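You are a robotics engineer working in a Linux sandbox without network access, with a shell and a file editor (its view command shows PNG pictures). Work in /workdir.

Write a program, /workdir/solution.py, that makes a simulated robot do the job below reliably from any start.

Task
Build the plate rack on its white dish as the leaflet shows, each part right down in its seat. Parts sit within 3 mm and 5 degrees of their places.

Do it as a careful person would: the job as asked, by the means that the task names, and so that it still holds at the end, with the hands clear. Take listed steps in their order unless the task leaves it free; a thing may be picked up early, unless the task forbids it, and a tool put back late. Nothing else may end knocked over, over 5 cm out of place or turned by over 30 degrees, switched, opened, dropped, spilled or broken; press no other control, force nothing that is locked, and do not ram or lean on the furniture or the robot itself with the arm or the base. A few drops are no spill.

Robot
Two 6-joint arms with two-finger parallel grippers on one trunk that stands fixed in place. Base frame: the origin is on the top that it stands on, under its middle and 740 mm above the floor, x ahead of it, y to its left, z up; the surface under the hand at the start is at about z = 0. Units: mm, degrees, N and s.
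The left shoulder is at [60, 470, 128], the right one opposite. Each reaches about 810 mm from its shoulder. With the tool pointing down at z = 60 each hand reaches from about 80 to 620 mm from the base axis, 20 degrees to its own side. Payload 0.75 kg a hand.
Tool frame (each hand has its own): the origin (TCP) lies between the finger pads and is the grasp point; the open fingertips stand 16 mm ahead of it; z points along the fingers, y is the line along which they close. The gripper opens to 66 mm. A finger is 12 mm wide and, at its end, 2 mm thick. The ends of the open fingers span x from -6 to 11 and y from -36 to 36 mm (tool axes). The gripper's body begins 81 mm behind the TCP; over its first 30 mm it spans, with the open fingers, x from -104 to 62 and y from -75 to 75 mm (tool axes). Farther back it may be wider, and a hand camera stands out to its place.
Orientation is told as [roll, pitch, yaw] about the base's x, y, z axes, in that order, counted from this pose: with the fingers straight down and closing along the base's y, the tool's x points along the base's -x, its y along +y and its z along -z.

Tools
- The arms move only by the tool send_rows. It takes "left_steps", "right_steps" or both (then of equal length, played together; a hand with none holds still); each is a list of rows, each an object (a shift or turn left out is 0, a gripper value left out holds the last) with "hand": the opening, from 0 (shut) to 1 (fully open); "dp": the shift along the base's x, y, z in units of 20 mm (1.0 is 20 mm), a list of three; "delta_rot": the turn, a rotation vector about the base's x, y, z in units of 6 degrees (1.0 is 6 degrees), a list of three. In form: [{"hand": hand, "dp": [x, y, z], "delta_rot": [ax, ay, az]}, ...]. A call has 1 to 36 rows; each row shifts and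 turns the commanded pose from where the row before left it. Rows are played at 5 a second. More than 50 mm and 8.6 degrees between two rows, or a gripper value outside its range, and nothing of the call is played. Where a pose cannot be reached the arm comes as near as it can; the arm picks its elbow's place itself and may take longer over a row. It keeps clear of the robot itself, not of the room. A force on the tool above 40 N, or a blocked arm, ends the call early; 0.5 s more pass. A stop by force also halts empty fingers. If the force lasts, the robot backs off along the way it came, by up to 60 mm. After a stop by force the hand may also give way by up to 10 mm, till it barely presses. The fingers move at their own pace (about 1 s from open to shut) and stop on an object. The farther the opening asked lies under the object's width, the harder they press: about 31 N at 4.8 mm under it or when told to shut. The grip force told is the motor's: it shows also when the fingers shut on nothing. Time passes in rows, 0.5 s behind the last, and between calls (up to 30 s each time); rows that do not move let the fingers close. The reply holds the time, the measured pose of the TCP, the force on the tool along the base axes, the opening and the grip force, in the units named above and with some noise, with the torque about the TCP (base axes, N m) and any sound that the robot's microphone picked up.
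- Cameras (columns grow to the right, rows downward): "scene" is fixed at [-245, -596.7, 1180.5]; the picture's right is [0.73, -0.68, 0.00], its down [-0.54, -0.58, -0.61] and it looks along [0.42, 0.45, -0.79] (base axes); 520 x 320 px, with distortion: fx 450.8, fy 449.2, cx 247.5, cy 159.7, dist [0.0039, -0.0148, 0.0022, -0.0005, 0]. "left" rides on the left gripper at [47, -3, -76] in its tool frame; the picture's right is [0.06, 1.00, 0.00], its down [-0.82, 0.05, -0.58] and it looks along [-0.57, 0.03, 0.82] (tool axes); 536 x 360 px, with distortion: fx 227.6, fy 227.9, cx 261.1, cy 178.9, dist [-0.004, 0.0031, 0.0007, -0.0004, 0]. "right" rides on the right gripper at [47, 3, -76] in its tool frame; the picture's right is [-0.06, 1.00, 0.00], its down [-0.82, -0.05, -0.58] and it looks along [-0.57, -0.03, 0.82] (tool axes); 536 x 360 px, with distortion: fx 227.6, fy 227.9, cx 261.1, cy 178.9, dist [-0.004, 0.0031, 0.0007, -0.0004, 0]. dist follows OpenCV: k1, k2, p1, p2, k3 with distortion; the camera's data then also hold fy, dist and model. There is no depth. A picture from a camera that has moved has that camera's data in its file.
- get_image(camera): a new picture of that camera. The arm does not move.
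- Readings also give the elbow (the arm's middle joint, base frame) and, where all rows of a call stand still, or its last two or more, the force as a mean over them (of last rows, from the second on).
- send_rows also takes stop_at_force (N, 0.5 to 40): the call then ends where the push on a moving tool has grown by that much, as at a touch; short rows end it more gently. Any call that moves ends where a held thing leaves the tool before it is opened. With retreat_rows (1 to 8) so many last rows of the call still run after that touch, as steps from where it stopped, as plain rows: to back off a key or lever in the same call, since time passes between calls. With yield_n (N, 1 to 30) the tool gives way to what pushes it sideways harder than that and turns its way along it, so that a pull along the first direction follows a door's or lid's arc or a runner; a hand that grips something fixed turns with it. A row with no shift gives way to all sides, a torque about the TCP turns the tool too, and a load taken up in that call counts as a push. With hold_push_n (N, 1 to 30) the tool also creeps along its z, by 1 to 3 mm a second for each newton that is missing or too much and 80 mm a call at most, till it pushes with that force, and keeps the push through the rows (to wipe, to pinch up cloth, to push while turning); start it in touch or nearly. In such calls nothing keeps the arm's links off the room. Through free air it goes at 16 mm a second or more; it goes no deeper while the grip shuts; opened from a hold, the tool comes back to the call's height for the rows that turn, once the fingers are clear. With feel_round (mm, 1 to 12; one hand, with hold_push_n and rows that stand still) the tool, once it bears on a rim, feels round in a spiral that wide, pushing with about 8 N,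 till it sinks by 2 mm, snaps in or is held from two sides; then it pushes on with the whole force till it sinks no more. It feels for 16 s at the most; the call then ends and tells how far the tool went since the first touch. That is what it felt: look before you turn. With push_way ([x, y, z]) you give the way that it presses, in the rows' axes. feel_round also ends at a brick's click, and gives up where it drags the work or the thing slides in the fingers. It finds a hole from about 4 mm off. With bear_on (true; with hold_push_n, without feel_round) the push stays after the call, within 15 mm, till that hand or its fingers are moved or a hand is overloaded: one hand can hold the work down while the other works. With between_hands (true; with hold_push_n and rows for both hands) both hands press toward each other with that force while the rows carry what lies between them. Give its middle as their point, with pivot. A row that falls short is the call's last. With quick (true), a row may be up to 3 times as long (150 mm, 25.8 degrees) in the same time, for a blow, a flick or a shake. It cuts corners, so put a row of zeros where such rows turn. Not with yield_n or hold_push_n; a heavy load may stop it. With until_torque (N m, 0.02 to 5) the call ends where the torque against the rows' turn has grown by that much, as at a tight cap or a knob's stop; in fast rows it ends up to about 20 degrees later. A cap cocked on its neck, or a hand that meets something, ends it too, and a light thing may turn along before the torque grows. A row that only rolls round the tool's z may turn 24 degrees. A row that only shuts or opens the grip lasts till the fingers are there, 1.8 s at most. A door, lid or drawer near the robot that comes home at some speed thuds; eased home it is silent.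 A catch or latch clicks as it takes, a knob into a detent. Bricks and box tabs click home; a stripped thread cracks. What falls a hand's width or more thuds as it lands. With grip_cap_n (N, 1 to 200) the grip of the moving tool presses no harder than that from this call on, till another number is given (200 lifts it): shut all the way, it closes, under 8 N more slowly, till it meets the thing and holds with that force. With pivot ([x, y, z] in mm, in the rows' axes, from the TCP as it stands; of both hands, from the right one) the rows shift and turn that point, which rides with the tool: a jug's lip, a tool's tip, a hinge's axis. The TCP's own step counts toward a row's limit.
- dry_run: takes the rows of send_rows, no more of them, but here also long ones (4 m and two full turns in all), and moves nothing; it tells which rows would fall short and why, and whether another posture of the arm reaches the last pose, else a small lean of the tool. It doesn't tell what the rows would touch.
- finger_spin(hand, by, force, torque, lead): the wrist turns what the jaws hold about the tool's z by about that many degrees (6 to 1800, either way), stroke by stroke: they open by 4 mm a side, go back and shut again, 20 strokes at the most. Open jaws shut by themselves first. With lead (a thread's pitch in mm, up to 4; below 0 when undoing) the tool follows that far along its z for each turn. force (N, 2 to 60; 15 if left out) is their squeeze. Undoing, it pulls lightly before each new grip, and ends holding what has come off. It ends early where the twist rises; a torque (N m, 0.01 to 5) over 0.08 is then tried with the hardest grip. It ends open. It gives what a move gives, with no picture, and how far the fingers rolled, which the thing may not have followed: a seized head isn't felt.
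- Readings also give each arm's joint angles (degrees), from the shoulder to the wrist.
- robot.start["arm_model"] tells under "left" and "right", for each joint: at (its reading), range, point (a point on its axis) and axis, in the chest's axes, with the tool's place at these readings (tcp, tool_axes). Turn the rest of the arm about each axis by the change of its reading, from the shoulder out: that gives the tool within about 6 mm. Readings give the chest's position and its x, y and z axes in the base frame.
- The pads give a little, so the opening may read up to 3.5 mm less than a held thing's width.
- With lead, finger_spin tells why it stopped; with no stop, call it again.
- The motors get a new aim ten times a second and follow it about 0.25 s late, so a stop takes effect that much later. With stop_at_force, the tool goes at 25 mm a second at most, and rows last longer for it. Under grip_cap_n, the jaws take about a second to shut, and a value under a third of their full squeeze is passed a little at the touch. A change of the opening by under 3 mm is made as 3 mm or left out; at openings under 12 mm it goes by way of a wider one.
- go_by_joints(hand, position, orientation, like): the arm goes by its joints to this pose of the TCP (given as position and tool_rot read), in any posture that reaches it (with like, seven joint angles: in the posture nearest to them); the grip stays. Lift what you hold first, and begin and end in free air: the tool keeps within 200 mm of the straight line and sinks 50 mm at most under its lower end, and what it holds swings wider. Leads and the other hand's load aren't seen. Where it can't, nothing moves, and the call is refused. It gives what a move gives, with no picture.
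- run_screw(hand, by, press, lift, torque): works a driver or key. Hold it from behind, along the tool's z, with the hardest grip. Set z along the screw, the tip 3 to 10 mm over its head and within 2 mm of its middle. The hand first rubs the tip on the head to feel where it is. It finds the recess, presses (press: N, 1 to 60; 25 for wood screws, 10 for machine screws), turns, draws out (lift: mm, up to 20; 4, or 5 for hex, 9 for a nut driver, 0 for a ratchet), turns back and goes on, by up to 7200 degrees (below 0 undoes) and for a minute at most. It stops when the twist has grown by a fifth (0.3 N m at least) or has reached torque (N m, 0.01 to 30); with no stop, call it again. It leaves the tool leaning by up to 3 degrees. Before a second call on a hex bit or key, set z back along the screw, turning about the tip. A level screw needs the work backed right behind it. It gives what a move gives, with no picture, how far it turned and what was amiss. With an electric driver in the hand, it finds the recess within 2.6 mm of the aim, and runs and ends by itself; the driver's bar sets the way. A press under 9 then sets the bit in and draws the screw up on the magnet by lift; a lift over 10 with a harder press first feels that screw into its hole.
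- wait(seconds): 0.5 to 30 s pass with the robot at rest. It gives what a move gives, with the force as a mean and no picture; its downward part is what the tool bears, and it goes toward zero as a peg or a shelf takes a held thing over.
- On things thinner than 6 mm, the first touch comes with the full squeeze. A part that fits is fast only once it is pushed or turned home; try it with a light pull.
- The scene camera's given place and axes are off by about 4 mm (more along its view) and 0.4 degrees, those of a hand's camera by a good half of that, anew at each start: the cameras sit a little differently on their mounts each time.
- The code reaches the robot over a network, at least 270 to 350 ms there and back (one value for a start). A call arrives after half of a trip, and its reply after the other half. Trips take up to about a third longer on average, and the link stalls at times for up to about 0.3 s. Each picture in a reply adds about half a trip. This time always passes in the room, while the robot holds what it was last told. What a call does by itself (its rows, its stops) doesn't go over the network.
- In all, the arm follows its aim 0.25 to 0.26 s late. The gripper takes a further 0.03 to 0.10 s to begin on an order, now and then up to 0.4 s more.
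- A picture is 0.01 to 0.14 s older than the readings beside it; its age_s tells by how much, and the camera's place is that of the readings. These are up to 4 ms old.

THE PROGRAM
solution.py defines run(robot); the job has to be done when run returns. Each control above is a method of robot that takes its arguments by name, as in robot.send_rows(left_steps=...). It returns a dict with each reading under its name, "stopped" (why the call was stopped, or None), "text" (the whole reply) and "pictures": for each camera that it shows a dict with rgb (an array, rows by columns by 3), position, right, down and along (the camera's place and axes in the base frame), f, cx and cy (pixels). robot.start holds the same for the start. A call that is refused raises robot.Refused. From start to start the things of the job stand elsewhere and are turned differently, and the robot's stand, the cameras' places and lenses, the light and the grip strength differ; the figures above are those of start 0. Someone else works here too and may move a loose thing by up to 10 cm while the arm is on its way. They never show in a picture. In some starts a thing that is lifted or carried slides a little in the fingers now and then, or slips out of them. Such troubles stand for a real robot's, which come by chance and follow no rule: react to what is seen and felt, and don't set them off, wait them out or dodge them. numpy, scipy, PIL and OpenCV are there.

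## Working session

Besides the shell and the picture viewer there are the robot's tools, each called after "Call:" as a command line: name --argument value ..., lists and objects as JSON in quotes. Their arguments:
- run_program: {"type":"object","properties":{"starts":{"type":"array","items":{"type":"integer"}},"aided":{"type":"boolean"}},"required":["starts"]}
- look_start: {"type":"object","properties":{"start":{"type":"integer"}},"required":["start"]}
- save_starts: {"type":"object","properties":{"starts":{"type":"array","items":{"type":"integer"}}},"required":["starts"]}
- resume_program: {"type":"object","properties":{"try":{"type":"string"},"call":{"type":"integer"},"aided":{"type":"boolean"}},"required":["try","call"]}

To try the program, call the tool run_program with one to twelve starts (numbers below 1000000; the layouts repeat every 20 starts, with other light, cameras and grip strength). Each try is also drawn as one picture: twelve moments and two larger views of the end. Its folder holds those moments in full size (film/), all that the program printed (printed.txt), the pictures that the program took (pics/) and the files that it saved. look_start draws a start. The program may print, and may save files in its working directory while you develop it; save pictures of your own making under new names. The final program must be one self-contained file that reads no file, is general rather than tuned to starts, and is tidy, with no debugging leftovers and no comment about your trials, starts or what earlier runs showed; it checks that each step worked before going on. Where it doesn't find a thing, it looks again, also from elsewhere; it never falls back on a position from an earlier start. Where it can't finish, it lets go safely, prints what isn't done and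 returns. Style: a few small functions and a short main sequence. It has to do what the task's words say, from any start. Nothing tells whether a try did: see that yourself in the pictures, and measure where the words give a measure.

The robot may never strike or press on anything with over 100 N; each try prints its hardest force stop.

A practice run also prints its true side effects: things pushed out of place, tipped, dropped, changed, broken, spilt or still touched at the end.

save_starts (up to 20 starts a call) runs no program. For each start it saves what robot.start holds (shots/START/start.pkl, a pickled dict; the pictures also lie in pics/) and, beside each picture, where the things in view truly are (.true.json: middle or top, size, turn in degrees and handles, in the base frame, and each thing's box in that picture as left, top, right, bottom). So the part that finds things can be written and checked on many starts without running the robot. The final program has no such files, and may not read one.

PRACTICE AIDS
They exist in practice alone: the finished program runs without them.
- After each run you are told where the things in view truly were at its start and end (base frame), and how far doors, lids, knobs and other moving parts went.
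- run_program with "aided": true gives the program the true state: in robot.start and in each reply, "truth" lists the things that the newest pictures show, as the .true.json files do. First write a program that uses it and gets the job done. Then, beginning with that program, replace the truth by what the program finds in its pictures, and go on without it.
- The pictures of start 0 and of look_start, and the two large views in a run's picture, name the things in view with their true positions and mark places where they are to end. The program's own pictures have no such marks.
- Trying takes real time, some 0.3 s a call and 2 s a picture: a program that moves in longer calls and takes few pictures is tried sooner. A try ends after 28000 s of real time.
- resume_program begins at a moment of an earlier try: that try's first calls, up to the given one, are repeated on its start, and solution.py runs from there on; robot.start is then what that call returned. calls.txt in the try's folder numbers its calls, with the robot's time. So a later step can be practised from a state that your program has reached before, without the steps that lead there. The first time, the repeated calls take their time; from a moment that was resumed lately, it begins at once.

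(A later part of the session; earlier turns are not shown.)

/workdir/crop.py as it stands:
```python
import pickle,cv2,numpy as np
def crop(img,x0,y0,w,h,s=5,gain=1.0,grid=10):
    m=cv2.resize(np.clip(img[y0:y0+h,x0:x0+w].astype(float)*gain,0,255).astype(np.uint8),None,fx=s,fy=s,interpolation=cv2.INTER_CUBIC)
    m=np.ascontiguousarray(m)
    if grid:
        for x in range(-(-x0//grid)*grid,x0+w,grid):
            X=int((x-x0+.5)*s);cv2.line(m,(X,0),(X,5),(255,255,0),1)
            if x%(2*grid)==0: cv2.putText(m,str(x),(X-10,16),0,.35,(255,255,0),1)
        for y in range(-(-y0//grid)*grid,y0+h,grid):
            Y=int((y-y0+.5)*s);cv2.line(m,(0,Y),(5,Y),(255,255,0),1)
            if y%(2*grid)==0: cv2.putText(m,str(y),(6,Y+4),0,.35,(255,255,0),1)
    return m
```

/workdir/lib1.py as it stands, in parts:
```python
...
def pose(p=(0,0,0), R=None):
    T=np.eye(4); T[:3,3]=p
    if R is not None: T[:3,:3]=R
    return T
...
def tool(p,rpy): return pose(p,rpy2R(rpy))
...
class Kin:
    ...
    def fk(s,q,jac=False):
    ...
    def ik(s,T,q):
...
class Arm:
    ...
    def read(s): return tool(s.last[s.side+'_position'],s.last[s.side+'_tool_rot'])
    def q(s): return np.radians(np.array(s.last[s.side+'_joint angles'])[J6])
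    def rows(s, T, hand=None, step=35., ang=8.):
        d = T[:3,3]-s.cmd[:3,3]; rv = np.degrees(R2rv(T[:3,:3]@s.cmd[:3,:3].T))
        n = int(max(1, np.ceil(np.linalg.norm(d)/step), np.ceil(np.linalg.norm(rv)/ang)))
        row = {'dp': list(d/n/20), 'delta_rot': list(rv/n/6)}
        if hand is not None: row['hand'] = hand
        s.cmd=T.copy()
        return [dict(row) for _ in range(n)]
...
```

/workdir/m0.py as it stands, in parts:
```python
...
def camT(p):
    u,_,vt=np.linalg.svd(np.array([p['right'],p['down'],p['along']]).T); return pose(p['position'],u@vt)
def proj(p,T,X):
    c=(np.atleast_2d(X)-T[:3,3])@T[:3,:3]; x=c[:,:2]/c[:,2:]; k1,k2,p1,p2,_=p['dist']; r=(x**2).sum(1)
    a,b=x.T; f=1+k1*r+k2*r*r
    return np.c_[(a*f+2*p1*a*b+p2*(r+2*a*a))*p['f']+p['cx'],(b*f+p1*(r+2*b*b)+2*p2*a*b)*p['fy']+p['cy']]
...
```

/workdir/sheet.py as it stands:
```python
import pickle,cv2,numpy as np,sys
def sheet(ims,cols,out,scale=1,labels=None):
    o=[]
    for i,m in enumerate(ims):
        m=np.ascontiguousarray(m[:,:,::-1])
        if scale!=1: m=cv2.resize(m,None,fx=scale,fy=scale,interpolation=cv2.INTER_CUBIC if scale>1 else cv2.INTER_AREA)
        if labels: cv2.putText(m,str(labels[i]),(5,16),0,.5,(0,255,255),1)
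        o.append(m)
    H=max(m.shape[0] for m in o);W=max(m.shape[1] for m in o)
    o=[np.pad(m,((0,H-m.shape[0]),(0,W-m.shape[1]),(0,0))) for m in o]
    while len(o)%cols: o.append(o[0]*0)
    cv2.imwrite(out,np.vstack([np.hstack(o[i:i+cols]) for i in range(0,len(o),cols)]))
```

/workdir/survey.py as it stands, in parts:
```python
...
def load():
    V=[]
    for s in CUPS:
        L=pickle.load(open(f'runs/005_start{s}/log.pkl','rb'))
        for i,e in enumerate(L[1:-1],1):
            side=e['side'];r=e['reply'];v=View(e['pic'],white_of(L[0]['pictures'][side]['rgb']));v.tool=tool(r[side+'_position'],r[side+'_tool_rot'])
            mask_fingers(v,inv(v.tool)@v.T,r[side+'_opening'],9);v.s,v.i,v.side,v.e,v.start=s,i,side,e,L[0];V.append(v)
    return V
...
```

Call:
run_program --starts '[3,15]'

```text
start 3: the program crashed; ended at 31 s after 27 calls; force stops 0; side effects: none; picture: runs/006_start3/film.png
truly, at the start (base frame, mm): cross bar middle [421.0, 314.0, 36.0], turned -90.0 degrees; cross bar middle [476.0, 314.0, 36.0], turned -90.0 degrees; long rail middle [446.0, -1.0, 34.0], turned -90.0 degrees; long rail middle [492.0, -1.0, 34.0], turned -90.0 degrees; plate hoop middle [291.0, 404.0, 69.0], turned -90.0 degrees; plate hoop middle [291.0, 368.0, 69.0], turned -90.0 degrees; plate hoop middle [291.0, 332.0, 69.0], turned -90.0 degrees; plate hoop middle [291.0, 296.0, 69.0], turned -90.0 degrees; plate hoop middle [291.0, 260.0, 69.0], turned -90.0 degrees; plate hoop middle [291.0, 224.0, 69.0], turned -90.0 degrees; glass peg middle [451.0, -239.0, 75.0], turned -90.0 degrees; glass peg middle [451.0, -287.0, 75.0], turned -90.0 degrees; glass peg middle [451.0, -335.0, 75.0], turned -90.0 degrees; glass peg middle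 [451.0, -383.0, 75.0], turned -90.0 degrees; cutlery cup middle [259.0, -250.0, 59.0], turned 112.0 degrees; cup divider middle [299.0, -366.0, 66.0], turned -90.0 degrees
truly, at the end (base frame, mm): cross bar middle [421.0, 314.0, 36.0], turned -90.0 degrees; cross bar middle [476.0, 314.0, 36.0], turned -90.0 degrees; long rail middle [446.0, -1.0, 34.0], turned -90.0 degrees; long rail middle [492.0, -1.0, 34.0], turned -90.0 degrees; plate hoop middle [291.0, 404.0, 69.0], turned -90.0 degrees; plate hoop middle [291.0, 368.0, 69.0], turned -90.0 degrees; plate hoop middle [291.0, 332.0, 69.0], turned -90.0 degrees; plate hoop middle [291.0, 296.0, 69.0], turned -90.0 degrees; plate hoop middle [291.0, 260.0, 69.0], turned -90.0 degrees; plate hoop middle [291.0, 224.0, 69.0], turned -90.0 degrees; glass peg middle [451.0, -239.0, 75.0], turned -90.0 degrees; glass peg middle [451.0, -287.0, 75.0], turned -90.0 degrees; glass peg middle [451.0, -335.0, 75.0], turned -90.0 degrees; glass peg middle [451.0, -383.0, 75.0], turned -90.0 degrees; cutlery cup middle [259.0, -250.0, 59.0], turned 112.0 degrees; cup divider middle [299.0, -366.0, 66.0], turned -90.0 degrees
Traceback (most recent call last):
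  File "solution.py", line 72, in run
    send([a.rows(a.kin.fk(b+np.radians(s)),step=50)[:1] and None or None for a,b in []] or [[{'dp':list(np.array(r['dp'])*len(rr)/n),'delta_rot':list(np.array(r['delta_rot'])*len(rr)/n)}]*n for a,b in zip(A,base) for rr in [a.rows(a.kin.fk(b+np.radians(s)),step=50)] for r in rr[:1]])
    ~~~~^^^^^^^^^^^^^^^^^^^^^^^^^^^^^^^^^^^^^^^^^^^^^^^^^^^^^^^^^^^^^^^^^^^^^^^^^^^^^^^^^^^^^^^^^^^^^^^^^^^^^^^^^^^^^^^^^^^^^^^^^^^^^^^^^^^^^^^^^^^^^^^^^^^^^^^^^^^^^^^^^^^^^^^^^^^^^^^^^^^^^^^^^^^^^^^^^^^^^^^^^^^^^^^^^^^^^^^^^^^^^^^^^^^^^^^^^^^^^^^^^^^^^^^^^^^^^^^^^^^^^^^^^^^^^^^^^^^^
  File "solution.py", line 61, in send
    r=robot.send_rows(left_steps=rows[0],right_steps=rows[1])
Refused: row 1 steps farther than a row can; nothing moved

start 15: the program crashed; ended at 33 s after 27 calls; force stops 0; side effects: none; picture: runs/006_start15/film.png
truly, at the start (base frame, mm): cross bar middle [421.0, 314.0, 36.0], turned -90.0 degrees; cross bar middle [476.0, 314.0, 36.0], turned -90.0 degrees; long rail middle [446.0, -1.0, 34.0], turned -90.0 degrees; long rail middle [492.0, -1.0, 34.0], turned -90.0 degrees; plate hoop middle [291.0, 404.0, 69.0], turned -90.0 degrees; plate hoop middle [291.0, 368.0, 69.0], turned -90.0 degrees; plate hoop middle [291.0, 332.0, 69.0], turned -90.0 degrees; plate hoop middle [291.0, 296.0, 69.0], turned -90.0 degrees; plate hoop middle [291.0, 260.0, 69.0], turned -90.0 degrees; plate hoop middle [291.0, 224.0, 69.0], turned -90.0 degrees; glass peg middle [451.0, -239.0, 75.0], turned -90.0 degrees; glass peg middle [451.0, -287.0, 75.0], turned -90.0 degrees; glass peg middle [451.0, -335.0, 75.0], turned -90.0 degrees; glass peg middle [451.0, -383.0, 75.0], turned -90.0 degrees; cutlery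 cup middle [258.0, -222.0, 59.0], turned -90.0 degrees; cup divider middle [299.0, -366.0, 66.0], turned -90.0 degrees
truly, at the end (base frame, mm): cross bar middle [421.0, 314.0, 36.0], turned -90.0 degrees; cross bar middle [476.0, 314.0, 36.0], turned -90.0 degrees; long rail middle [446.0, -1.0, 34.0], turned -90.0 degrees; long rail middle [492.0, -1.0, 34.0], turned -90.0 degrees; plate hoop middle [291.0, 404.0, 69.0], turned -90.0 degrees; plate hoop middle [291.0, 368.0, 69.0], turned -90.0 degrees; plate hoop middle [291.0, 332.0, 69.0], turned -90.0 degrees; plate hoop middle [291.0, 296.0, 69.0], turned -90.0 degrees; plate hoop middle [291.0, 260.0, 69.0], turned -90.0 degrees; plate hoop middle [291.0, 224.0, 69.0], turned -90.0 degrees; glass peg middle [451.0, -239.0, 75.0], turned -90.0 degrees; glass peg middle [451.0, -287.0, 75.0], turned -90.0 degrees; glass peg middle [451.0, -335.0, 75.0], turned -90.0 degrees; glass peg middle [451.0, -383.0, 75.0], turned -90.0 degrees; cutlery cup middle [258.0, -222.0, 59.0], turned -90.0 degrees; cup divider middle [299.0, -366.0, 66.0], turned -90.0 degrees
Traceback (most recent call last):
  File "solution.py", line 72, in run
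    send([a.rows(a.kin.fk(b+np.radians(s)),step=50)[:1] and None or None for a,b in []] or [[{'dp':list(np.array(r['dp'])*len(rr)/n),'delta_rot':list(np.array(r['delta_rot'])*len(rr)/n)}]*n for a,b in zip(A,base) for rr in [a.rows(a.kin.fk(b+np.radians(s)),step=50)] for r in rr[:1]])
    ~~~~^^^^^^^^^^^^^^^^^^^^^^^^^^^^^^^^^^^^^^^^^^^^^^^^^^^^^^^^^^^^^^^^^^^^^^^^^^^^^^^^^^^^^^^^^^^^^^^^^^^^^^^^^^^^^^^^^^^^^^^^^^^^^^^^^^^^^^^^^^^^^^^^^^^^^^^^^^^^^^^^^^^^^^^^^^^^^^^^^^^^^^^^^^^^^^^^^^^^^^^^^^^^^^^^^^^^^^^^^^^^^^^^^^^^^^^^^^^^^^^^^^^^^^^^^^^^^^^^^^^^^^^^^^^^^^^^^^^^
  File "solution.py", line 61, in send
    r=robot.send_rows(left_steps=rows[0],right_steps=rows[1])
Refused: row 1 steps farther than a row can; nothing moved
```

```bash
cd /workdir; cat > lag2.py <<'EOF'
import pickle,numpy as np,glob
from scipy.optimize import least_squares
np.set_printoptions(suppress=True,linewidth=200,precision=2)
for f in sorted(glob.glob('runs/006*/log.pkl')):
  L=pickle.load(open(f,'rb'))
  for k in(0,1):
    for seg in(L[:36],L[36:]):
      c=np.array([e[k][0] for e in seg]);q=np.array([e[k][1] for e in seg]);o=[]
      for j in range(6):
        fn=lambda x:np.clip(q[:-1,j],c[1:,j]-x[0]-abs(x[1]),c[1:,j]-x[0]+abs(x[1]))-q[1:,j]
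        r=least_squares(fn,[0,.2]);o.append('c%5.2f d%4.2f r%4.2f'%(r.x[0],abs(r.x[1]),r.fun.std()))
      print(f[9:16],k,' | '.join(o))
L=pickle.load(open(f,'rb'))
for e in L[:22]: print(e[0][0][0],e[0][1]*[1,1,-1,1,1,1],e[0][2])
EOF
python lag2.py
```

```text
Traceback (most recent call last):
  File "/workdir/lag2.py", line 13, in <module>
    L=pickle.load(open(f,'rb'))
                       ^
NameError: name 'f' is not defined
```

```bash
cd /workdir; cat lib1.py > solution.py; cat >> solution.py <<'EOF'
def run(robot):
    A=[Arm(robot,'left'),Arm(robot,'right')];LOG=[];rng=np.random.default_rng(1)
    def go(T,n=1):
        R=[a.rows(t) for a,t in zip(A,T)];n=max(n,*map(len,R))
        R=[[{k:list(np.array(v)*len(r)/n) for k,v in r[0].items()}]*n for r in R]
        r=robot.send_rows(left_steps=R[0],right_steps=R[1])
        for a in A: a.last=r
        return n
    def qq(a): return a.kin.ik(a.read(),a.q())[0]
    for P in (([300,130,170],[0,-10,0]),([290,300,200],[-25,0,0])):
        go([tool(P[0],P[1]),tool(np.array(P[0])*[1,-1,1],np.array(P[1])*[-1,1,-1])])
        base=[a.kin.ik(a.cmd,a.q())[0] for a in A]
        seq=[.4,.8,1.2,1.6,2,2,1.6,1.2,.8,.4,0,-.4,-.8,-.8,0,1,2,0,-2,0]
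        seq=[np.full(6,s)*[1,1,-1,1,1,1] for s in seq]+[rng.normal(size=6)*1.0 for _ in range(16)]
        for i,s in enumerate(seq):
            n=go([a.kin.fk(b+np.radians(s)) for a,b in zip(A,base)],1+(i%3==2)*2)
            LOG.append([(s,np.degrees(qq(a)-b),n) for a,b in zip(A,base)])
    pickle.dump(LOG,open('log.pkl','wb'))
EOF
sed -i 's/006/007/' lag2.py
```

```text
(no output)
```

Call:
run_program --starts '[3,15]'

```text
start 3: the program ran to its end; ended at 86 s after 74 calls; force stops 0; side effects: none; picture: runs/007_start3/film.png
truly, at the start (base frame, mm): cross bar middle [421.0, 314.0, 36.0], turned -90.0 degrees; cross bar middle [476.0, 314.0, 36.0], turned -90.0 degrees; long rail middle [446.0, -1.0, 34.0], turned -90.0 degrees; long rail middle [492.0, -1.0, 34.0], turned -90.0 degrees; plate hoop middle [291.0, 404.0, 69.0], turned -90.0 degrees; plate hoop middle [291.0, 368.0, 69.0], turned -90.0 degrees; plate hoop middle [291.0, 332.0, 69.0], turned -90.0 degrees; plate hoop middle [291.0, 296.0, 69.0], turned -90.0 degrees; plate hoop middle [291.0, 260.0, 69.0], turned -90.0 degrees; plate hoop middle [291.0, 224.0, 69.0], turned -90.0 degrees; glass peg middle [451.0, -239.0, 75.0], turned -90.0 degrees; glass peg middle [451.0, -287.0, 75.0], turned -90.0 degrees; glass peg middle [451.0, -335.0, 75.0], turned -90.0 degrees; glass peg middle [451.0, -383.0, 75.0], turned -90.0 degrees; cutlery cup middle [259.0, -250.0, 59.0], turned 112.0 degrees; cup divider middle [299.0, -366.0, 66.0], turned -90.0 degrees
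truly, at the end (base frame, mm): cross bar middle [421.0, 314.0, 36.0], turned -90.0 degrees; cross bar middle [476.0, 314.0, 36.0], turned -90.0 degrees; long rail middle [446.0, -1.0, 34.0], turned -90.0 degrees; long rail middle [492.0, -1.0, 34.0], turned -90.0 degrees; plate hoop middle [291.0, 404.0, 69.0], turned -90.0 degrees; plate hoop middle [291.0, 368.0, 69.0], turned -90.0 degrees; plate hoop middle [291.0, 332.0, 69.0], turned -90.0 degrees; plate hoop middle [291.0, 296.0, 69.0], turned -90.0 degrees; plate hoop middle [291.0, 260.0, 69.0], turned -90.0 degrees; plate hoop middle [291.0, 224.0, 69.0], turned -90.0 degrees; glass peg middle [451.0, -239.0, 75.0], turned -90.0 degrees; glass peg middle [451.0, -287.0, 75.0], turned -90.0 degrees; glass peg middle [451.0, -335.0, 75.0], turned -90.0 degrees; glass peg middle [451.0, -383.0, 75.0], turned -90.0 degrees; cutlery cup middle [259.0, -250.0, 59.0], turned 112.0 degrees; cup divider middle [299.0, -366.0, 66.0], turned -90.0 degrees

start 15: the program ran to its end; ended at 95 s after 74 calls; force stops 0; side effects: none; picture: runs/007_start15/film.png
truly, at the start (base frame, mm): cross bar middle [421.0, 314.0, 36.0], turned -90.0 degrees; cross bar middle [476.0, 314.0, 36.0], turned -90.0 degrees; long rail middle [446.0, -1.0, 34.0], turned -90.0 degrees; long rail middle [492.0, -1.0, 34.0], turned -90.0 degrees; plate hoop middle [291.0, 404.0, 69.0], turned -90.0 degrees; plate hoop middle [291.0, 368.0, 69.0], turned -90.0 degrees; plate hoop middle [291.0, 332.0, 69.0], turned -90.0 degrees; plate hoop middle [291.0, 296.0, 69.0], turned -90.0 degrees; plate hoop middle [291.0, 260.0, 69.0], turned -90.0 degrees; plate hoop middle [291.0, 224.0, 69.0], turned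 -90.0 degrees; glass peg middle [451.0, -239.0, 75.0], turned -90.0 degrees; glass peg middle [451.0, -287.0, 75.0], turned -90.0 degrees; glass peg middle [451.0, -335.0, 75.0], turned -90.0 degrees; glass peg middle [451.0, -383.0, 75.0], turned -90.0 degrees; cutlery cup middle [258.0, -222.0, 59.0], turned -90.0 degrees; cup divider middle [299.0, -366.0, 66.0], turned -90.0 degrees
truly, at the end (base frame, mm): cross bar middle [421.0, 314.0, 36.0], turned -90.0 degrees; cross bar middle [476.0, 314.0, 36.0], turned -90.0 degrees; long rail middle [446.0, -1.0, 34.0], turned -90.0 degrees; long rail middle [492.0, -1.0, 34.0], turned -90.0 degrees; plate hoop middle [291.0, 404.0, 69.0], turned -90.0 degrees; plate hoop middle [291.0, 368.0, 69.0], turned -90.0 degrees; plate hoop middle [291.0, 332.0, 69.0], turned -90.0 degrees; plate hoop middle [291.0, 296.0, 69.0], turned -90.0 degrees; plate hoop middle [291.0, 260.0, 69.0], turned -90.0 degrees; plate hoop middle [291.0, 224.0, 69.0], turned -90.0 degrees; glass peg middle [451.0, -239.0, 75.0], turned -90.0 degrees; glass peg middle [451.0, -287.0, 75.0], turned -90.0 degrees; glass peg middle [451.0, -335.0, 75.0], turned -90.0 degrees; glass peg middle [451.0, -383.0, 75.0], turned -90.0 degrees; cutlery cup middle [258.0, -222.0, 59.0], turned -90.0 degrees; cup divider middle [299.0, -366.0, 66.0], turned -90.0 degrees
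```

```bash
cd /workdir; python lag2.py
```

```text
start15 0 c-0.08 d0.14 r0.16 | c 0.04 d0.69 r0.10 | c-0.36 d0.45 r0.19 | c 0.08 d0.22 r0.12 | c 0.02 d0.25 r0.19 | c 0.02 d0.14 r0.17
start15 0 c 0.39 d0.11 r0.16 | c 0.46 d0.49 r0.11 | c 0.01 d0.44 r0.16 | c-0.38 d0.22 r0.12 | c-0.56 d0.20 r0.16 | c-0.15 d0.05 r0.21
start15 1 c-0.18 d0.20 r0.13 | c 0.21 d0.74 r0.10 | c-0.42 d0.50 r0.15 | c 0.12 d0.15 r0.10 | c-0.03 d0.23 r0.20 | c-0.04 d0.18 r0.20
start15 1 c 0.60 d0.15 r0.17 | c 0.53 d0.44 r0.12 | c 0.29 d0.49 r0.14 | c-0.52 d0.21 r0.13 | c-0.84 d0.30 r0.18 | c-0.02 d0.07 r0.21
start3/ 0 c-0.21 d0.13 r0.13 | c-0.16 d0.71 r0.11 | c-0.23 d0.41 r0.18 | c 0.35 d0.23 r0.14 | c-0.05 d0.24 r0.18 | c-0.20 d0.05 r0.15
start3/ 0 c 0.15 d0.12 r0.15 | c 0.39 d0.50 r0.13 | c 0.02 d0.39 r0.16 | c-0.13 d0.24 r0.15 | c-0.33 d0.24 r0.18 | c-0.41 d0.13 r0.27
start3/ 1 c-0.06 d0.14 r0.15 | c 0.31 d0.77 r0.12 | c-0.67 d0.53 r0.22 | c 0.08 d0.18 r0.14 | c 0.13 d0.18 r0.21 | c-0.03 d0.17 r0.21
start3/ 1 c 0.63 d0.17 r0.14 | c 0.50 d0.43 r0.10 | c-0.00 d0.51 r0.13 | c-0.43 d0.19 r0.13 | c-0.68 d0.27 r0.19 | c 0.07 d0.16 r0.24
0.4 [0.55 0.04 0.17 0.01 0.54 0.32] 1
0.8 [1.03 0.32 0.32 0.06 0.73 1.19] 1
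1.2 [1.18 0.48 0.47 0.73 0.78 1.38] 3
1.6 [1.6  1.12 1.13 1.1  1.63 1.71] 1
2 [2.08 1.6  1.66 1.31 1.96 2.03] 1
2 [2.09 1.61 1.69 1.31 1.98 2.03] 3
1.6 [1.98 1.58 1.66 1.31 1.96 1.93] 1
1.2 [1.65 1.64 1.68 1.19 1.7  1.62] 1
0.8 [1.17 1.54 0.75 0.69 0.67 1.39] 3
0.4 [0.85 1.46 0.65 0.15 0.54 0.62] 1
0 [ 0.27  1.06  0.34 -0.03  0.31  0.08] 1
-0.4 [-0.01  0.37 -0.3  -0.36 -0.1  -0.11] 3
-0.8 [-0.47 -0.05 -0.55 -1.06 -0.55 -0.5 ] 1
-0.8 [-0.48 -0.08 -0.59 -1.06 -0.56 -0.51] 1
0 [ 0.03 -0.1  -0.65 -0.69 -0.62 -0.  ] 3
1 [1.17 0.63 0.46 0.36 1.08 1.29] 1
2 [2.13 1.25 0.9  1.34 1.46 2.12] 1
0 [ 0.29  0.85 -0.02 -0.08  0.04  0.13] 3
-2 [-2.03 -1.02 -1.56 -1.72 -1.72 -2.03] 1
0 [ 0.18 -0.36 -0.43 -0.64  0.02  0.05] 1
0.345584192064786 [ 0.55  0.27 -0.43 -1.53  0.71  0.64] 3
-0.5369532353602852 [-0.14  0.29 -0.44 -0.12  0.47  0.69] 1
```

```bash
cd /workdir; cat > leaf.py <<'EOF'
from m0 import *
L=pickle.load(open('runs/005_start3/log.pkl','rb'));D,Ws,cams=pickle.load(open('ba.pkl','rb'))
sc=L[0]['pictures']['scene'];S0=pickle.load(open('shots/0/start.pkl','rb'))['pictures']['scene'];S2=pickle.load(open('shots/2/start.pkl','rb'))['pictures']['scene']
def tri(obs):
    r=least_squares(lambda X:np.concatenate([proj(p,T,X)[0]-uv for p,T,uv in obs]),[550,0,100]);return r.x.round(0),r.fun.round(1)
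h=lambda x,y:(x/2,y/2)
print('top left',tri([(S0,camT(S0),h(585,79)),(S2,camT(S2),h(637,735-640)),(sc,camT(sc),h(1619-1040,774-640))]))
print('top right',tri([(S0,camT(S0),h(798,214)),(S2,camT(S2),h(801,879-640)),(sc,camT(sc),h(1762-1040,893-640))]))
print('bot right',tri([(S0,camT(S0),h(702,375)),(S2,camT(S2),h(688,1033-640)),(L[20]['pic'],cams[3,20],(590/3,898/3))]))
EOF
python leaf.py
```

```text
top left (array([616., 135., 334.]), array([-0.2, -2.5, -2.3,  1.4,  2.7,  1.2]))
top right (array([ 609., -257.,  344.]), array([ 1. , -2.8, -2.8,  2.2,  2. ,  0.3]))
bot right (array([ 538., -213.,    0.]), array([-4.7, -3.3, -0.3,  7.2, -0.3,  2.2]))
```

```bash
cd /workdir && ls && wc -l *.py
```

```text
ba.pkl
ba.py
cams.pkl
core0.py
crop.py
err.py
lag.py
lag2.py
leaf.py
lib0.py
lib1.py
m0.py
m1.py
m2.py
pics
poses.py
runs
shapes0.py
sheet.py
shots
show1.py
solution.py
start0
survey.py
tips.py
v
   48 ba.py
  111 core0.py
   12 crop.py
   29 err.py
   18 lag.py
   14 lag2.py
    9 leaf.py
   20 lib0.py
   57 lib1.py
   22 m0.py
   18 m1.py
   29 m2.py
    6 poses.py
   47 shapes0.py
   12 sheet.py
    6 show1.py
   75 solution.py
   59 survey.py
   12 tips.py
  604 total
```

```bash
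cd /workdir && cat lib1.py core0.py shapes0.py
```

```text
import numpy as np, cv2, pickle, time
from scipy.spatial.transform import Rotation as Rot
R0 = np.diag([-1.0, 1.0, -1.0])
def pose(p=(0,0,0), R=None):
    T=np.eye(4); T[:3,3]=p
    if R is not None: T[:3,:3]=R
    return T
def rpy2R(rpy): return Rot.from_euler('xyz', rpy, degrees=True).as_matrix() @ R0
def tool(p,rpy): return pose(p,rpy2R(rpy))
def rv2R(v): return cv2.Rodrigues(np.asarray(v,float))[0]
def R2rv(R): return Rot.from_matrix(R).as_rotvec()
J6=[0,1,3,4,5,6]
class Kin:
    def __init__(s,start,side):
        m=start['arm_model'][side]
        s.q0=np.radians(np.array(m['at'])[J6]); s.lim=np.radians(np.array(m['range'])[J6])
        c=np.array(start['chest position'])
        s.pt=np.array(m['point'])[J6]+c; s.ax=np.array(m['axis'])[J6]; s.ax/=np.linalg.norm(s.ax,axis=1)[:,None]
        u,_,vt=np.linalg.svd(np.array(m['tool_axes']).T)
        s.T0=pose(np.array(m['tcp'])+c,u@vt)
    def fk(s,q,jac=False):
        T=np.eye(4);A=[];P=[]
        for i in range(6):
            A.append(T[:3,:3]@s.ax[i]);P.append(T[:3,:3]@s.pt[i]+T[:3,3])
            R=rv2R(s.ax[i]*(q[i]-s.q0[i]));T=T@pose(s.pt[i]-R@s.pt[i],R)
        T=T@s.T0
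        if not jac: return T
        A=np.array(A);P=np.array(P)
        return T,np.vstack([np.cross(A,T[:3,3]-P).T,A.T]),P
    def ik(s,T,q):
        q=np.array(q,float);W=np.array([1,1,1,200,200,200.])
        for _ in range(60):
            F,J,_=s.fk(q,True)
            e=np.r_[T[:3,3]-F[:3,3],R2rv(T[:3,:3]@F[:3,:3].T)]*W
            if np.linalg.norm(e)<1e-3: break
            J=J*W[:,None]
            d=np.linalg.solve(J.T@J+np.eye(6)*4,J.T@e)
            q=np.clip(q+d*min(1,.3/np.abs(d).max()),s.lim[:,0],s.lim[:,1])
        return q,np.linalg.norm(e)
class Arm:
    def __init__(s, robot, side):
        s.r, s.side = robot, side
        s.last = robot.start; s.kin=Kin(robot.start,side)
        s.cmd = s.read()
    def read(s): return tool(s.last[s.side+'_position'],s.last[s.side+'_tool_rot'])
    def q(s): return np.radians(np.array(s.last[s.side+'_joint angles'])[J6])
    def rows(s, T, hand=None, step=35., ang=8.):
        d = T[:3,3]-s.cmd[:3,3]; rv = np.degrees(R2rv(T[:3,:3]@s.cmd[:3,:3].T))
        n = int(max(1, np.ceil(np.linalg.norm(d)/step), np.ceil(np.linalg.norm(rv)/ang)))
        row = {'dp': list(d/n/20), 'delta_rot': list(rv/n/6)}
        if hand is not None: row['hand'] = hand
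        s.cmd=T.copy()
        return [dict(row) for _ in range(n)]
    def go(s, T, hand=None, step=35., **k):
        rows = s.rows(T, hand, step)
        s.last = s.r.send_rows(**{s.side+'_steps': rows}, **k)
        return s.last
import numpy as np, cv2, pickle
from lib1 import *
WOOD,TEAL,BLUE,WHITE,STEEL,DARK,BOARD,HOLE=range(8)
EYE=np.eye(3)
def unit(v): return v/(np.linalg.norm(v,axis=-1,keepdims=True)+1e-12)
def sig(x): return 1/(1+np.exp(-np.clip(x,-30,30)))
def spaced(a,b,step,margin=1.):
    a,b=np.array(a,float),np.array(b,float);n=np.linalg.norm(b-a)
    m=min(margin/n,.4);k=max(1,int(round(n/step)))
    return a+(m+(1-2*m)*(np.arange(k)+.5)/k)[:,None]*(b-a)
def rows_of(P,D,A,B,r,c):
    n=len(P);return np.c_[P,np.broadcast_to(D,(n,3)),np.broadcast_to(A,(n,3)),np.broadcast_to(B,(n,3)),np.full(n,r),np.full(n,c)]
def box_edges(boxes,c,step=4.,above=-1e9):
    bx=np.array(boxes,float).reshape(-1,3,2);out=[]
    solid=lambda P:((P[:,None]>bx[:,:,0])&(P[:,None]<bx[:,:,1])).all(2).any(1)
    for b in bx:
        for i in range(3):
            j,k=(i+1)%3,(i+2)%3
            for sj in (0,1):
                for sk in (0,1):
                    e=np.zeros((2,3));e[:,i]=b[i];e[:,j]=b[j,sj];e[:,k]=b[k,sk]
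                    P=spaced(*e,step);A,B=EYE[j]*(2*sj-1),EYE[k]*(2*sk-1)
                    ok=~(solid(P+.1*(A+B))|solid(P+.1*(A-B))|solid(P+.1*(B-A)))&(P[:,2]>above)
                    out.append(rows_of(P[ok],EYE[i],A,B,0,c))
    return np.vstack(out)
def rod_edges(a,b,r,c,step=4.,sides=(1,-1)):
    P=spaced(a,b,step);D=unit(np.array(b,float)-a)
    return np.vstack([rows_of(P,D*s,np.zeros(3),np.zeros(3),r,c) for s in sides])
def ring_edges(centre,r,c,out=1,up=1,n=12):
    a=(np.arange(n)+.5)*2*np.pi/n;R=np.c_[np.cos(a),np.sin(a),0*a]
    return rows_of(np.array(centre)+r*R,np.cross(EYE[2],R),EYE[2]*up,R*out,0,c)
class Shape:
    def __init__(s,edges,boxes):
        s.e=np.vstack(edges);s.boxes=np.array(boxes,float).reshape(-1,3,2)
def white_of(rgb):
    f=cv2.GaussianBlur(rgb,(0,0),2).reshape(-1,3).astype(np.float32); g=f.min(1)
    return np.median(f[g>np.percentile(g,90)],axis=0)
def camT(p):
    u,_,vt=np.linalg.svd(np.array([p['right'],p['down'],p['along']]).T); return pose(p['position'],u@vt)
class View:
    def __init__(s,pic,white):
        s.pic=pic;s.T=camT(pic)
        s.img=f=cv2.GaussianBlur(pic['rgb'].astype(np.float32),(0,0),.5)/white
        l=np.log(f+.04); u=l[...,0]-l[...,1]; v=l[...,1]-l[...,2]; y=f.max(2)
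        wood=sig((v-.27)/.035)*sig((u-.06)/.03)*sig((f[...,1]-.12)/.02)*sig((v+.9*f[...,1]-.55)/.04)
        teal=sig((-u-.3)/.06)
        blue=sig((-u-v-.05)/.03)*(1-teal)*sig((y-.2)/.03)
        white=sig((f.min(2)-.45)/.05)*(1-wood)
        dark=sig((.3-y)/.03)*sig((.12-abs(u))/.03)
        board=sig((u-.1)/.03)*(1-wood)
        s.cls=np.array([wood,teal,blue,white,y*0+1,dark,board,wood],np.float32)
        s.free=np.ones(y.shape,np.uint8);s.free[:3]=s.free[-3:]=0;s.free[:,:3]=s.free[:,-3:]=0
    def pixels(s,c):
        p=s.pic;z=np.maximum(c[...,2],1);a,b=np.clip(c[...,0]/z,-2,2),np.clip(c[...,1]/z,-2,2);k1,k2,p1,p2,_=p['dist'];r=a*a+b*b;f=1+k1*r+k2*r*r
        return np.stack([(a*f+2*p1*a*b+p2*(r+2*a*a))*p['f']+p['cx'],(b*f+p1*(r+2*b*b)+2*p2*a*b)*p['fy']+p['cy']],-1)
    def open_at(s,uv):
        h,w=s.free.shape
        return s.free[np.clip(uv[...,1].round().astype(int),0,h-1),np.clip(uv[...,0].round().astype(int),0,w-1)]>0
def inv(T): return pose(-T[:3,:3].T@T[:3,3],T[:3,:3].T)
def apply(T,P): return P@T[:3,:3].T+T[:3,3]
def outline(shape,eye):
    """points (own frame), image-normal planes' normals (pointing outward), facing flags"""
    e=shape.e;P,D,A,B,r=e[:,:3],e[:,3:6],e[:,6:9],e[:,9:12],e[:,12]
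    ray=unit(P-eye);N=np.cross(D,ray);steep=np.linalg.norm(N,axis=1);N=unit(N)
    fa,fb=-(A*ray).sum(1),-(B*ray).sum(1)
    N=N*np.where((N*(A+B)).sum(1)<0,-1,1)[:,None]
    ok=((np.maximum(fa,fb)>.05)|(r>0))&(steep>.15)
    return P+N*r[:,None],N,ok,np.minimum(fa,fb)>.03
def hidden(P,eye,boxes,grow):
    d=P-eye;d=np.where(abs(d)<1e-9,1e-9,d)[:,None]
    t0,t1=(boxes[:,:,0]-grow-eye)/d,(boxes[:,:,1]+grow-eye)/d
    a,b=np.minimum(t0,t1).max(2),np.maximum(t0,t1).min(2)
    return ((a<b)&(a>0)&(a<1-(1.+3*max(grow,0))/np.linalg.norm(d,axis=2))).any(1)
def visible(view,C,things,k):
    """things: list of (shape,T)"""
    shape,T=things[k];rel=inv(C)@T;eye=inv(rel)[:3,3]
    P,N,ok,crease=outline(shape,eye)
    c=apply(rel,P);uv=view.pixels(c)
    ok&=(c[:,2]>20)&view.open_at(uv)
    idx=np.flatnonzero(ok)
    for j,(sh,Tj) in enumerate(things):
        if len(idx) and len(sh.boxes):
            Ti=inv(Tj);idx=idx[~hidden(apply(Ti@T,P[idx]),apply(Ti,C[:3,3]),sh.boxes,-.3 if j==k else .3)]
    n=N[idx]@rel[:3,:3].T
    return dict(idx=idx,P=P[idx],uv=uv[idx],n=unit(n[:,:2]),crease=crease[idx],col=shape.e[idx,13].astype(int))
def candidates(view,uv,n,crease,col,reach):
    k=np.arange(-reach-2,reach+2.1,.5);t=np.c_[-n[:,1],n[:,0]]
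    def grab(img,m=0):
        q=(uv[:,None]+k[:,None]*n[:,None]+m*t[:,None]).astype(np.float32)
        return cv2.remap(img,q[...,0],q[...,1],cv2.INTER_LINEAR,borderMode=cv2.BORDER_REPLICATE)
    prof=(grab(view.img,-1)+grab(view.img)+grab(view.img,1))/3
    d=prof[:,2:]-prof[:,:-2];g=np.linalg.norm(d,axis=2)
    g=cv2.GaussianBlur(g,(3,1),0)
    cl=np.zeros(prof.shape[:2],np.float32)
    for c in np.unique(col): cl[col==c]=grab(view.cls[c])[col==c]
    inner,outer=cl[:,1:-7],cl[:,7:-1]
    l,m,r=g[:,2:-4],g[:,3:-3],g[:,4:-2]
    gate=np.where(crease[:,None],np.maximum(inner,outer)*(.3+.7*np.minimum(inner,outer)),inner*(1-.4*outer))
    gate=np.where((col==HOLE)[:,None],inner*(d[:,3:-3].sum(2)<0),gate)
    rel=m/(prof[:,4:-4].mean(2)+.25)
    free=grab(view.free)[:,4:-4]
    score=(m>l)&(m>=r);score=score*gate*free*rel**2/(rel**2+.07**2)*(.6+.4*m/(m+.15))
    pos=k[4:-4]+.25*np.clip((l-r)/np.minimum(l-2*m+r,-1e-6),-1,1)
    return pos,score
def draw(view,C,things,s=2,gain=1.2):
    m=cv2.resize(np.clip(view.pic['rgb']*gain,0,255).astype(np.uint8),None,fx=s,fy=s,interpolation=cv2.INTER_CUBIC)
    for k in range(len(things)):
        v=visible(view,C,things,k)
        for (u,w),c in zip(v['uv'],v['crease']):
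            cv2.circle(m,(int((u+.5)*s),int((w+.5)*s)),1 if s>2 else 0,(0,255,0) if c else (255,0,255),-1)
    return m
from core0 import *
def frame(x,y0,y1,w,z0,z1):
    return [(-x-w,x+w,y0-w,y0,z0,z1),(-x-w,x+w,y1,y1+w,z0,z1),(-x-w,-x,y0,y1,z0,z1),(x,x+w,y0,y1,z0,z1)]
def make(d):
    S={}
    fr=frame(d['fx'],d['b1']-d['fy'],d['b1']+d['fy'],d['fw'],d['floor'],d['ft'])+frame(d['fx'],d['b2']-d['fy'],d['b2']+d['fy'],d['fw'],d['floor'],d['ft'])+frame(d['cx'],d['cy']-d['cw'],d['cy']+d['cw'],d['fw'],d['floor'],d['ct'])
    X,Y,Z,r=d['dx'],d['dy'],d['dz'],d['dr'];c=12
    rim=[rod_edges(a,b,r,WHITE,6,(1,)) for a,b in (((X,Y-c,Z),(X,c-Y,Z)),((X-c,-Y,Z),(c-X,-Y,Z)),((-X,c-Y,Z),(-X,Y-c,Z)),((c-X,Y,Z),(X-c,Y,Z)))]
    S['dish']=Shape([box_edges(fr,BLUE,5,d['floor']+1.5)]+rim,fr+frame(X-r,r-Y,Y-r,2*r-1,16,Z+r-1))
    n,w,dp=46,d['bn'],d['bd']
    b=[(-95,95,-9,9,0,40-dp),(-95,-n-w,-9,9,40-dp,40),(-n+w,n-w,-9,9,40-dp,40),(n+w,95,-9,9,40-dp,40)]
    S['bar']=Shape([box_edges(b,WOOD)]+[ring_edges((s*d['bh'],0,40-d['bz']),d['br'],HOLE,-1) for s in(1,-1)],b)
    n,w,dp=d['rp'],d['rn'],d['rd']
    b=[(-125,125,-8,8,dp,36),(-125,-n-w,-8,8,0,dp),(-n+w,n-w,-8,8,0,dp),(n+w,125,-8,8,0,dp)]
    S['rail']=Shape([box_edges(b,WOOD)]+[ring_edges((d['hp']*(i-2.5),0,36-d['rz']),d['rr'],HOLE,-1,n=8) for i in range(6)],b)
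    t=d['cupw']
    b=frame(65-t,t-28,28-t,t,0,85)+[(s*d['rib']-d['ribw'],s*d['rib']+d['ribw'],*sorted((q*(28-t),q*(28-t-d['ribd']))),0,d['ribz']) for s in(1,-1) for q in(1,-1)]
    S['cup']=Shape([box_edges(b[:4],TEAL),box_edges(b[4:],TEAL,1.5,d['ribz']-.2)],b)
    b=[(-d['hl'],d['hl'],s*46-d['hw'],s*46+d['hw'],0,d['hz']) for s in(1,-1)];S['hstand']=Shape([box_edges(b,WOOD)],b)
    b=[(-d['pl'],d['pl'],-d['pw'],d['pw'],0,d['pz'])];S['pstand']=Shape([box_edges(b,WOOD)],b)
    b=[(-d['dl'],d['dl'],-d['dw'],d['dw'],0,d['dh'])];S['dstand']=Shape([box_edges(b,WOOD)],b)
    S['peg']=Shape([rod_edges((0,0,0),(0,0,110),5,TEAL),ring_edges((0,0,110),5,TEAL)],[(-4.3,4.3,-4.3,4.3,0,110)])
    b=[(-24.5,24.5,-2,2,0,100)];S['div']=Shape([box_edges(b,WHITE)],b)
    R=d['hr'];H=96
    arc=[(46-R+R*np.sin(a),0,H-R+R*np.cos(a)) for a in np.radians([0,30,60,90])]+[(46,0,0)]
    path=[(-x,y,z) for x,y,z in arc[::-1]]+arc
    S['hoop']=Shape([rod_edges(a,b,3,STEEL) for a,b in zip(path,path[1:])],[(-46,46,-2.7,2.7,93.3,98.7),(-48.7,-43.3,-2.7,2.7,0,93),(43.3,48.7,-2.7,2.7,0,93)])
    b=[(d['x0'],d['x1'],d['y0'],d['y1'],0,16)];S['board']=Shape([box_edges(b,BOARD,10,15)],b)
    return S
D0=dict(fx=96.5,fy=10,fw=3.5,b1=-59,b2=141,floor=20,ft=29,ct=29,cx=66,cy=-132,cw=29,dx=109,dy=178,dz=28,dr=2.5,bn=9,bd=10,bh=78,br=6,rp=100,rn=10,rd=8,hp=30,rr=4,cupw=3,rib=4,ribw=1.5,ribd=4,ribz=78,
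  hl=108,hw=9,hz=24,pl=92,pw=10,pz=30,dl=29,dw=8,dh=28,hr=9,x0=186,x1=504,y0=-428,y1=428)
D0.update(fx=96,fy=9.8,fw=3.7,b1=-60.5,b2=139.5,ft=30,ct=30,cx=65.9,cy=-133,cw=28.8,dx=108,dy=176.5,dz=27.2,dr=3.6,bn=8.5,bd=14.6,bh=80,br=5.2,rn=9.5,rd=10.3,rr=3.4,cupw=2.7,hl=107,hw=8.1,hz=31,pl=95,pz=30.5,dl=30,dw=8,dh=24,hr=10,x0=185.7,x1=506,y0=-431,y1=429,bz=1,rz=1,ribz=79,ribd=3.5)
def at(x,y,z,yaw=0,roll=0): return pose((x,y,z),Rot.from_euler('xyz',[roll,0,yaw],degrees=True).as_matrix())
def world(cup):
    W=[('dish',at(305.6,0,0)),('board',at(0,0,0)),('bar',at(421,314,16,90)),('bar',at(476,314,16,90)),('rail',at(446,-1,16,90)),('rail',at(492,-1,16,90)),('cup',at(cup[0],cup[1],16,cup[2]+90)),
     ('hstand',at(291,314,16,90)),('pstand',at(451,-311,16,90)),('dstand',at(296.3,-366,16,90)),('div',at(296.3,-366,16,90,3))]
    W+=[('peg',at(451,-239-48*i,20)) for i in range(4)]+[('hoop',at(291,224+36*i,20)) for i in range(6)]
    return W
FINGER=[np.array([(7.5,0,17),(-2.5,0,17),(7.5,2,17),(-27,6.5,-54),(-27,25,-54),(19,19,-35),(19,4,-35)]),np.array([(26.7,5,-47),(26.4,23,-45),(27,25,-50),(24,24.5,-57),(19,19,-35),(18,26,-67),(18,6,-67),(-27,6.5,-54),(-27,25,-54)])]
def mask_fingers(view,M,opening,grow):
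    m=np.zeros_like(view.free)
    for s in(1,-1):
        for h in FINGER:
            P=(h+[0,opening/2,0])*[1,s,1]
            c=apply(inv(M),P);uv=c[:,:2]/np.maximum(c[:,2:],3)*view.pic['f']+[view.pic['cx'],view.pic['cy']]
            cv2.fillConvexPoly(m,cv2.convexHull(uv.round().astype(np.int32)),1)
    view.free[cv2.dilate(m,np.ones((2*grow+1,)*2,np.uint8))>0]=0
```

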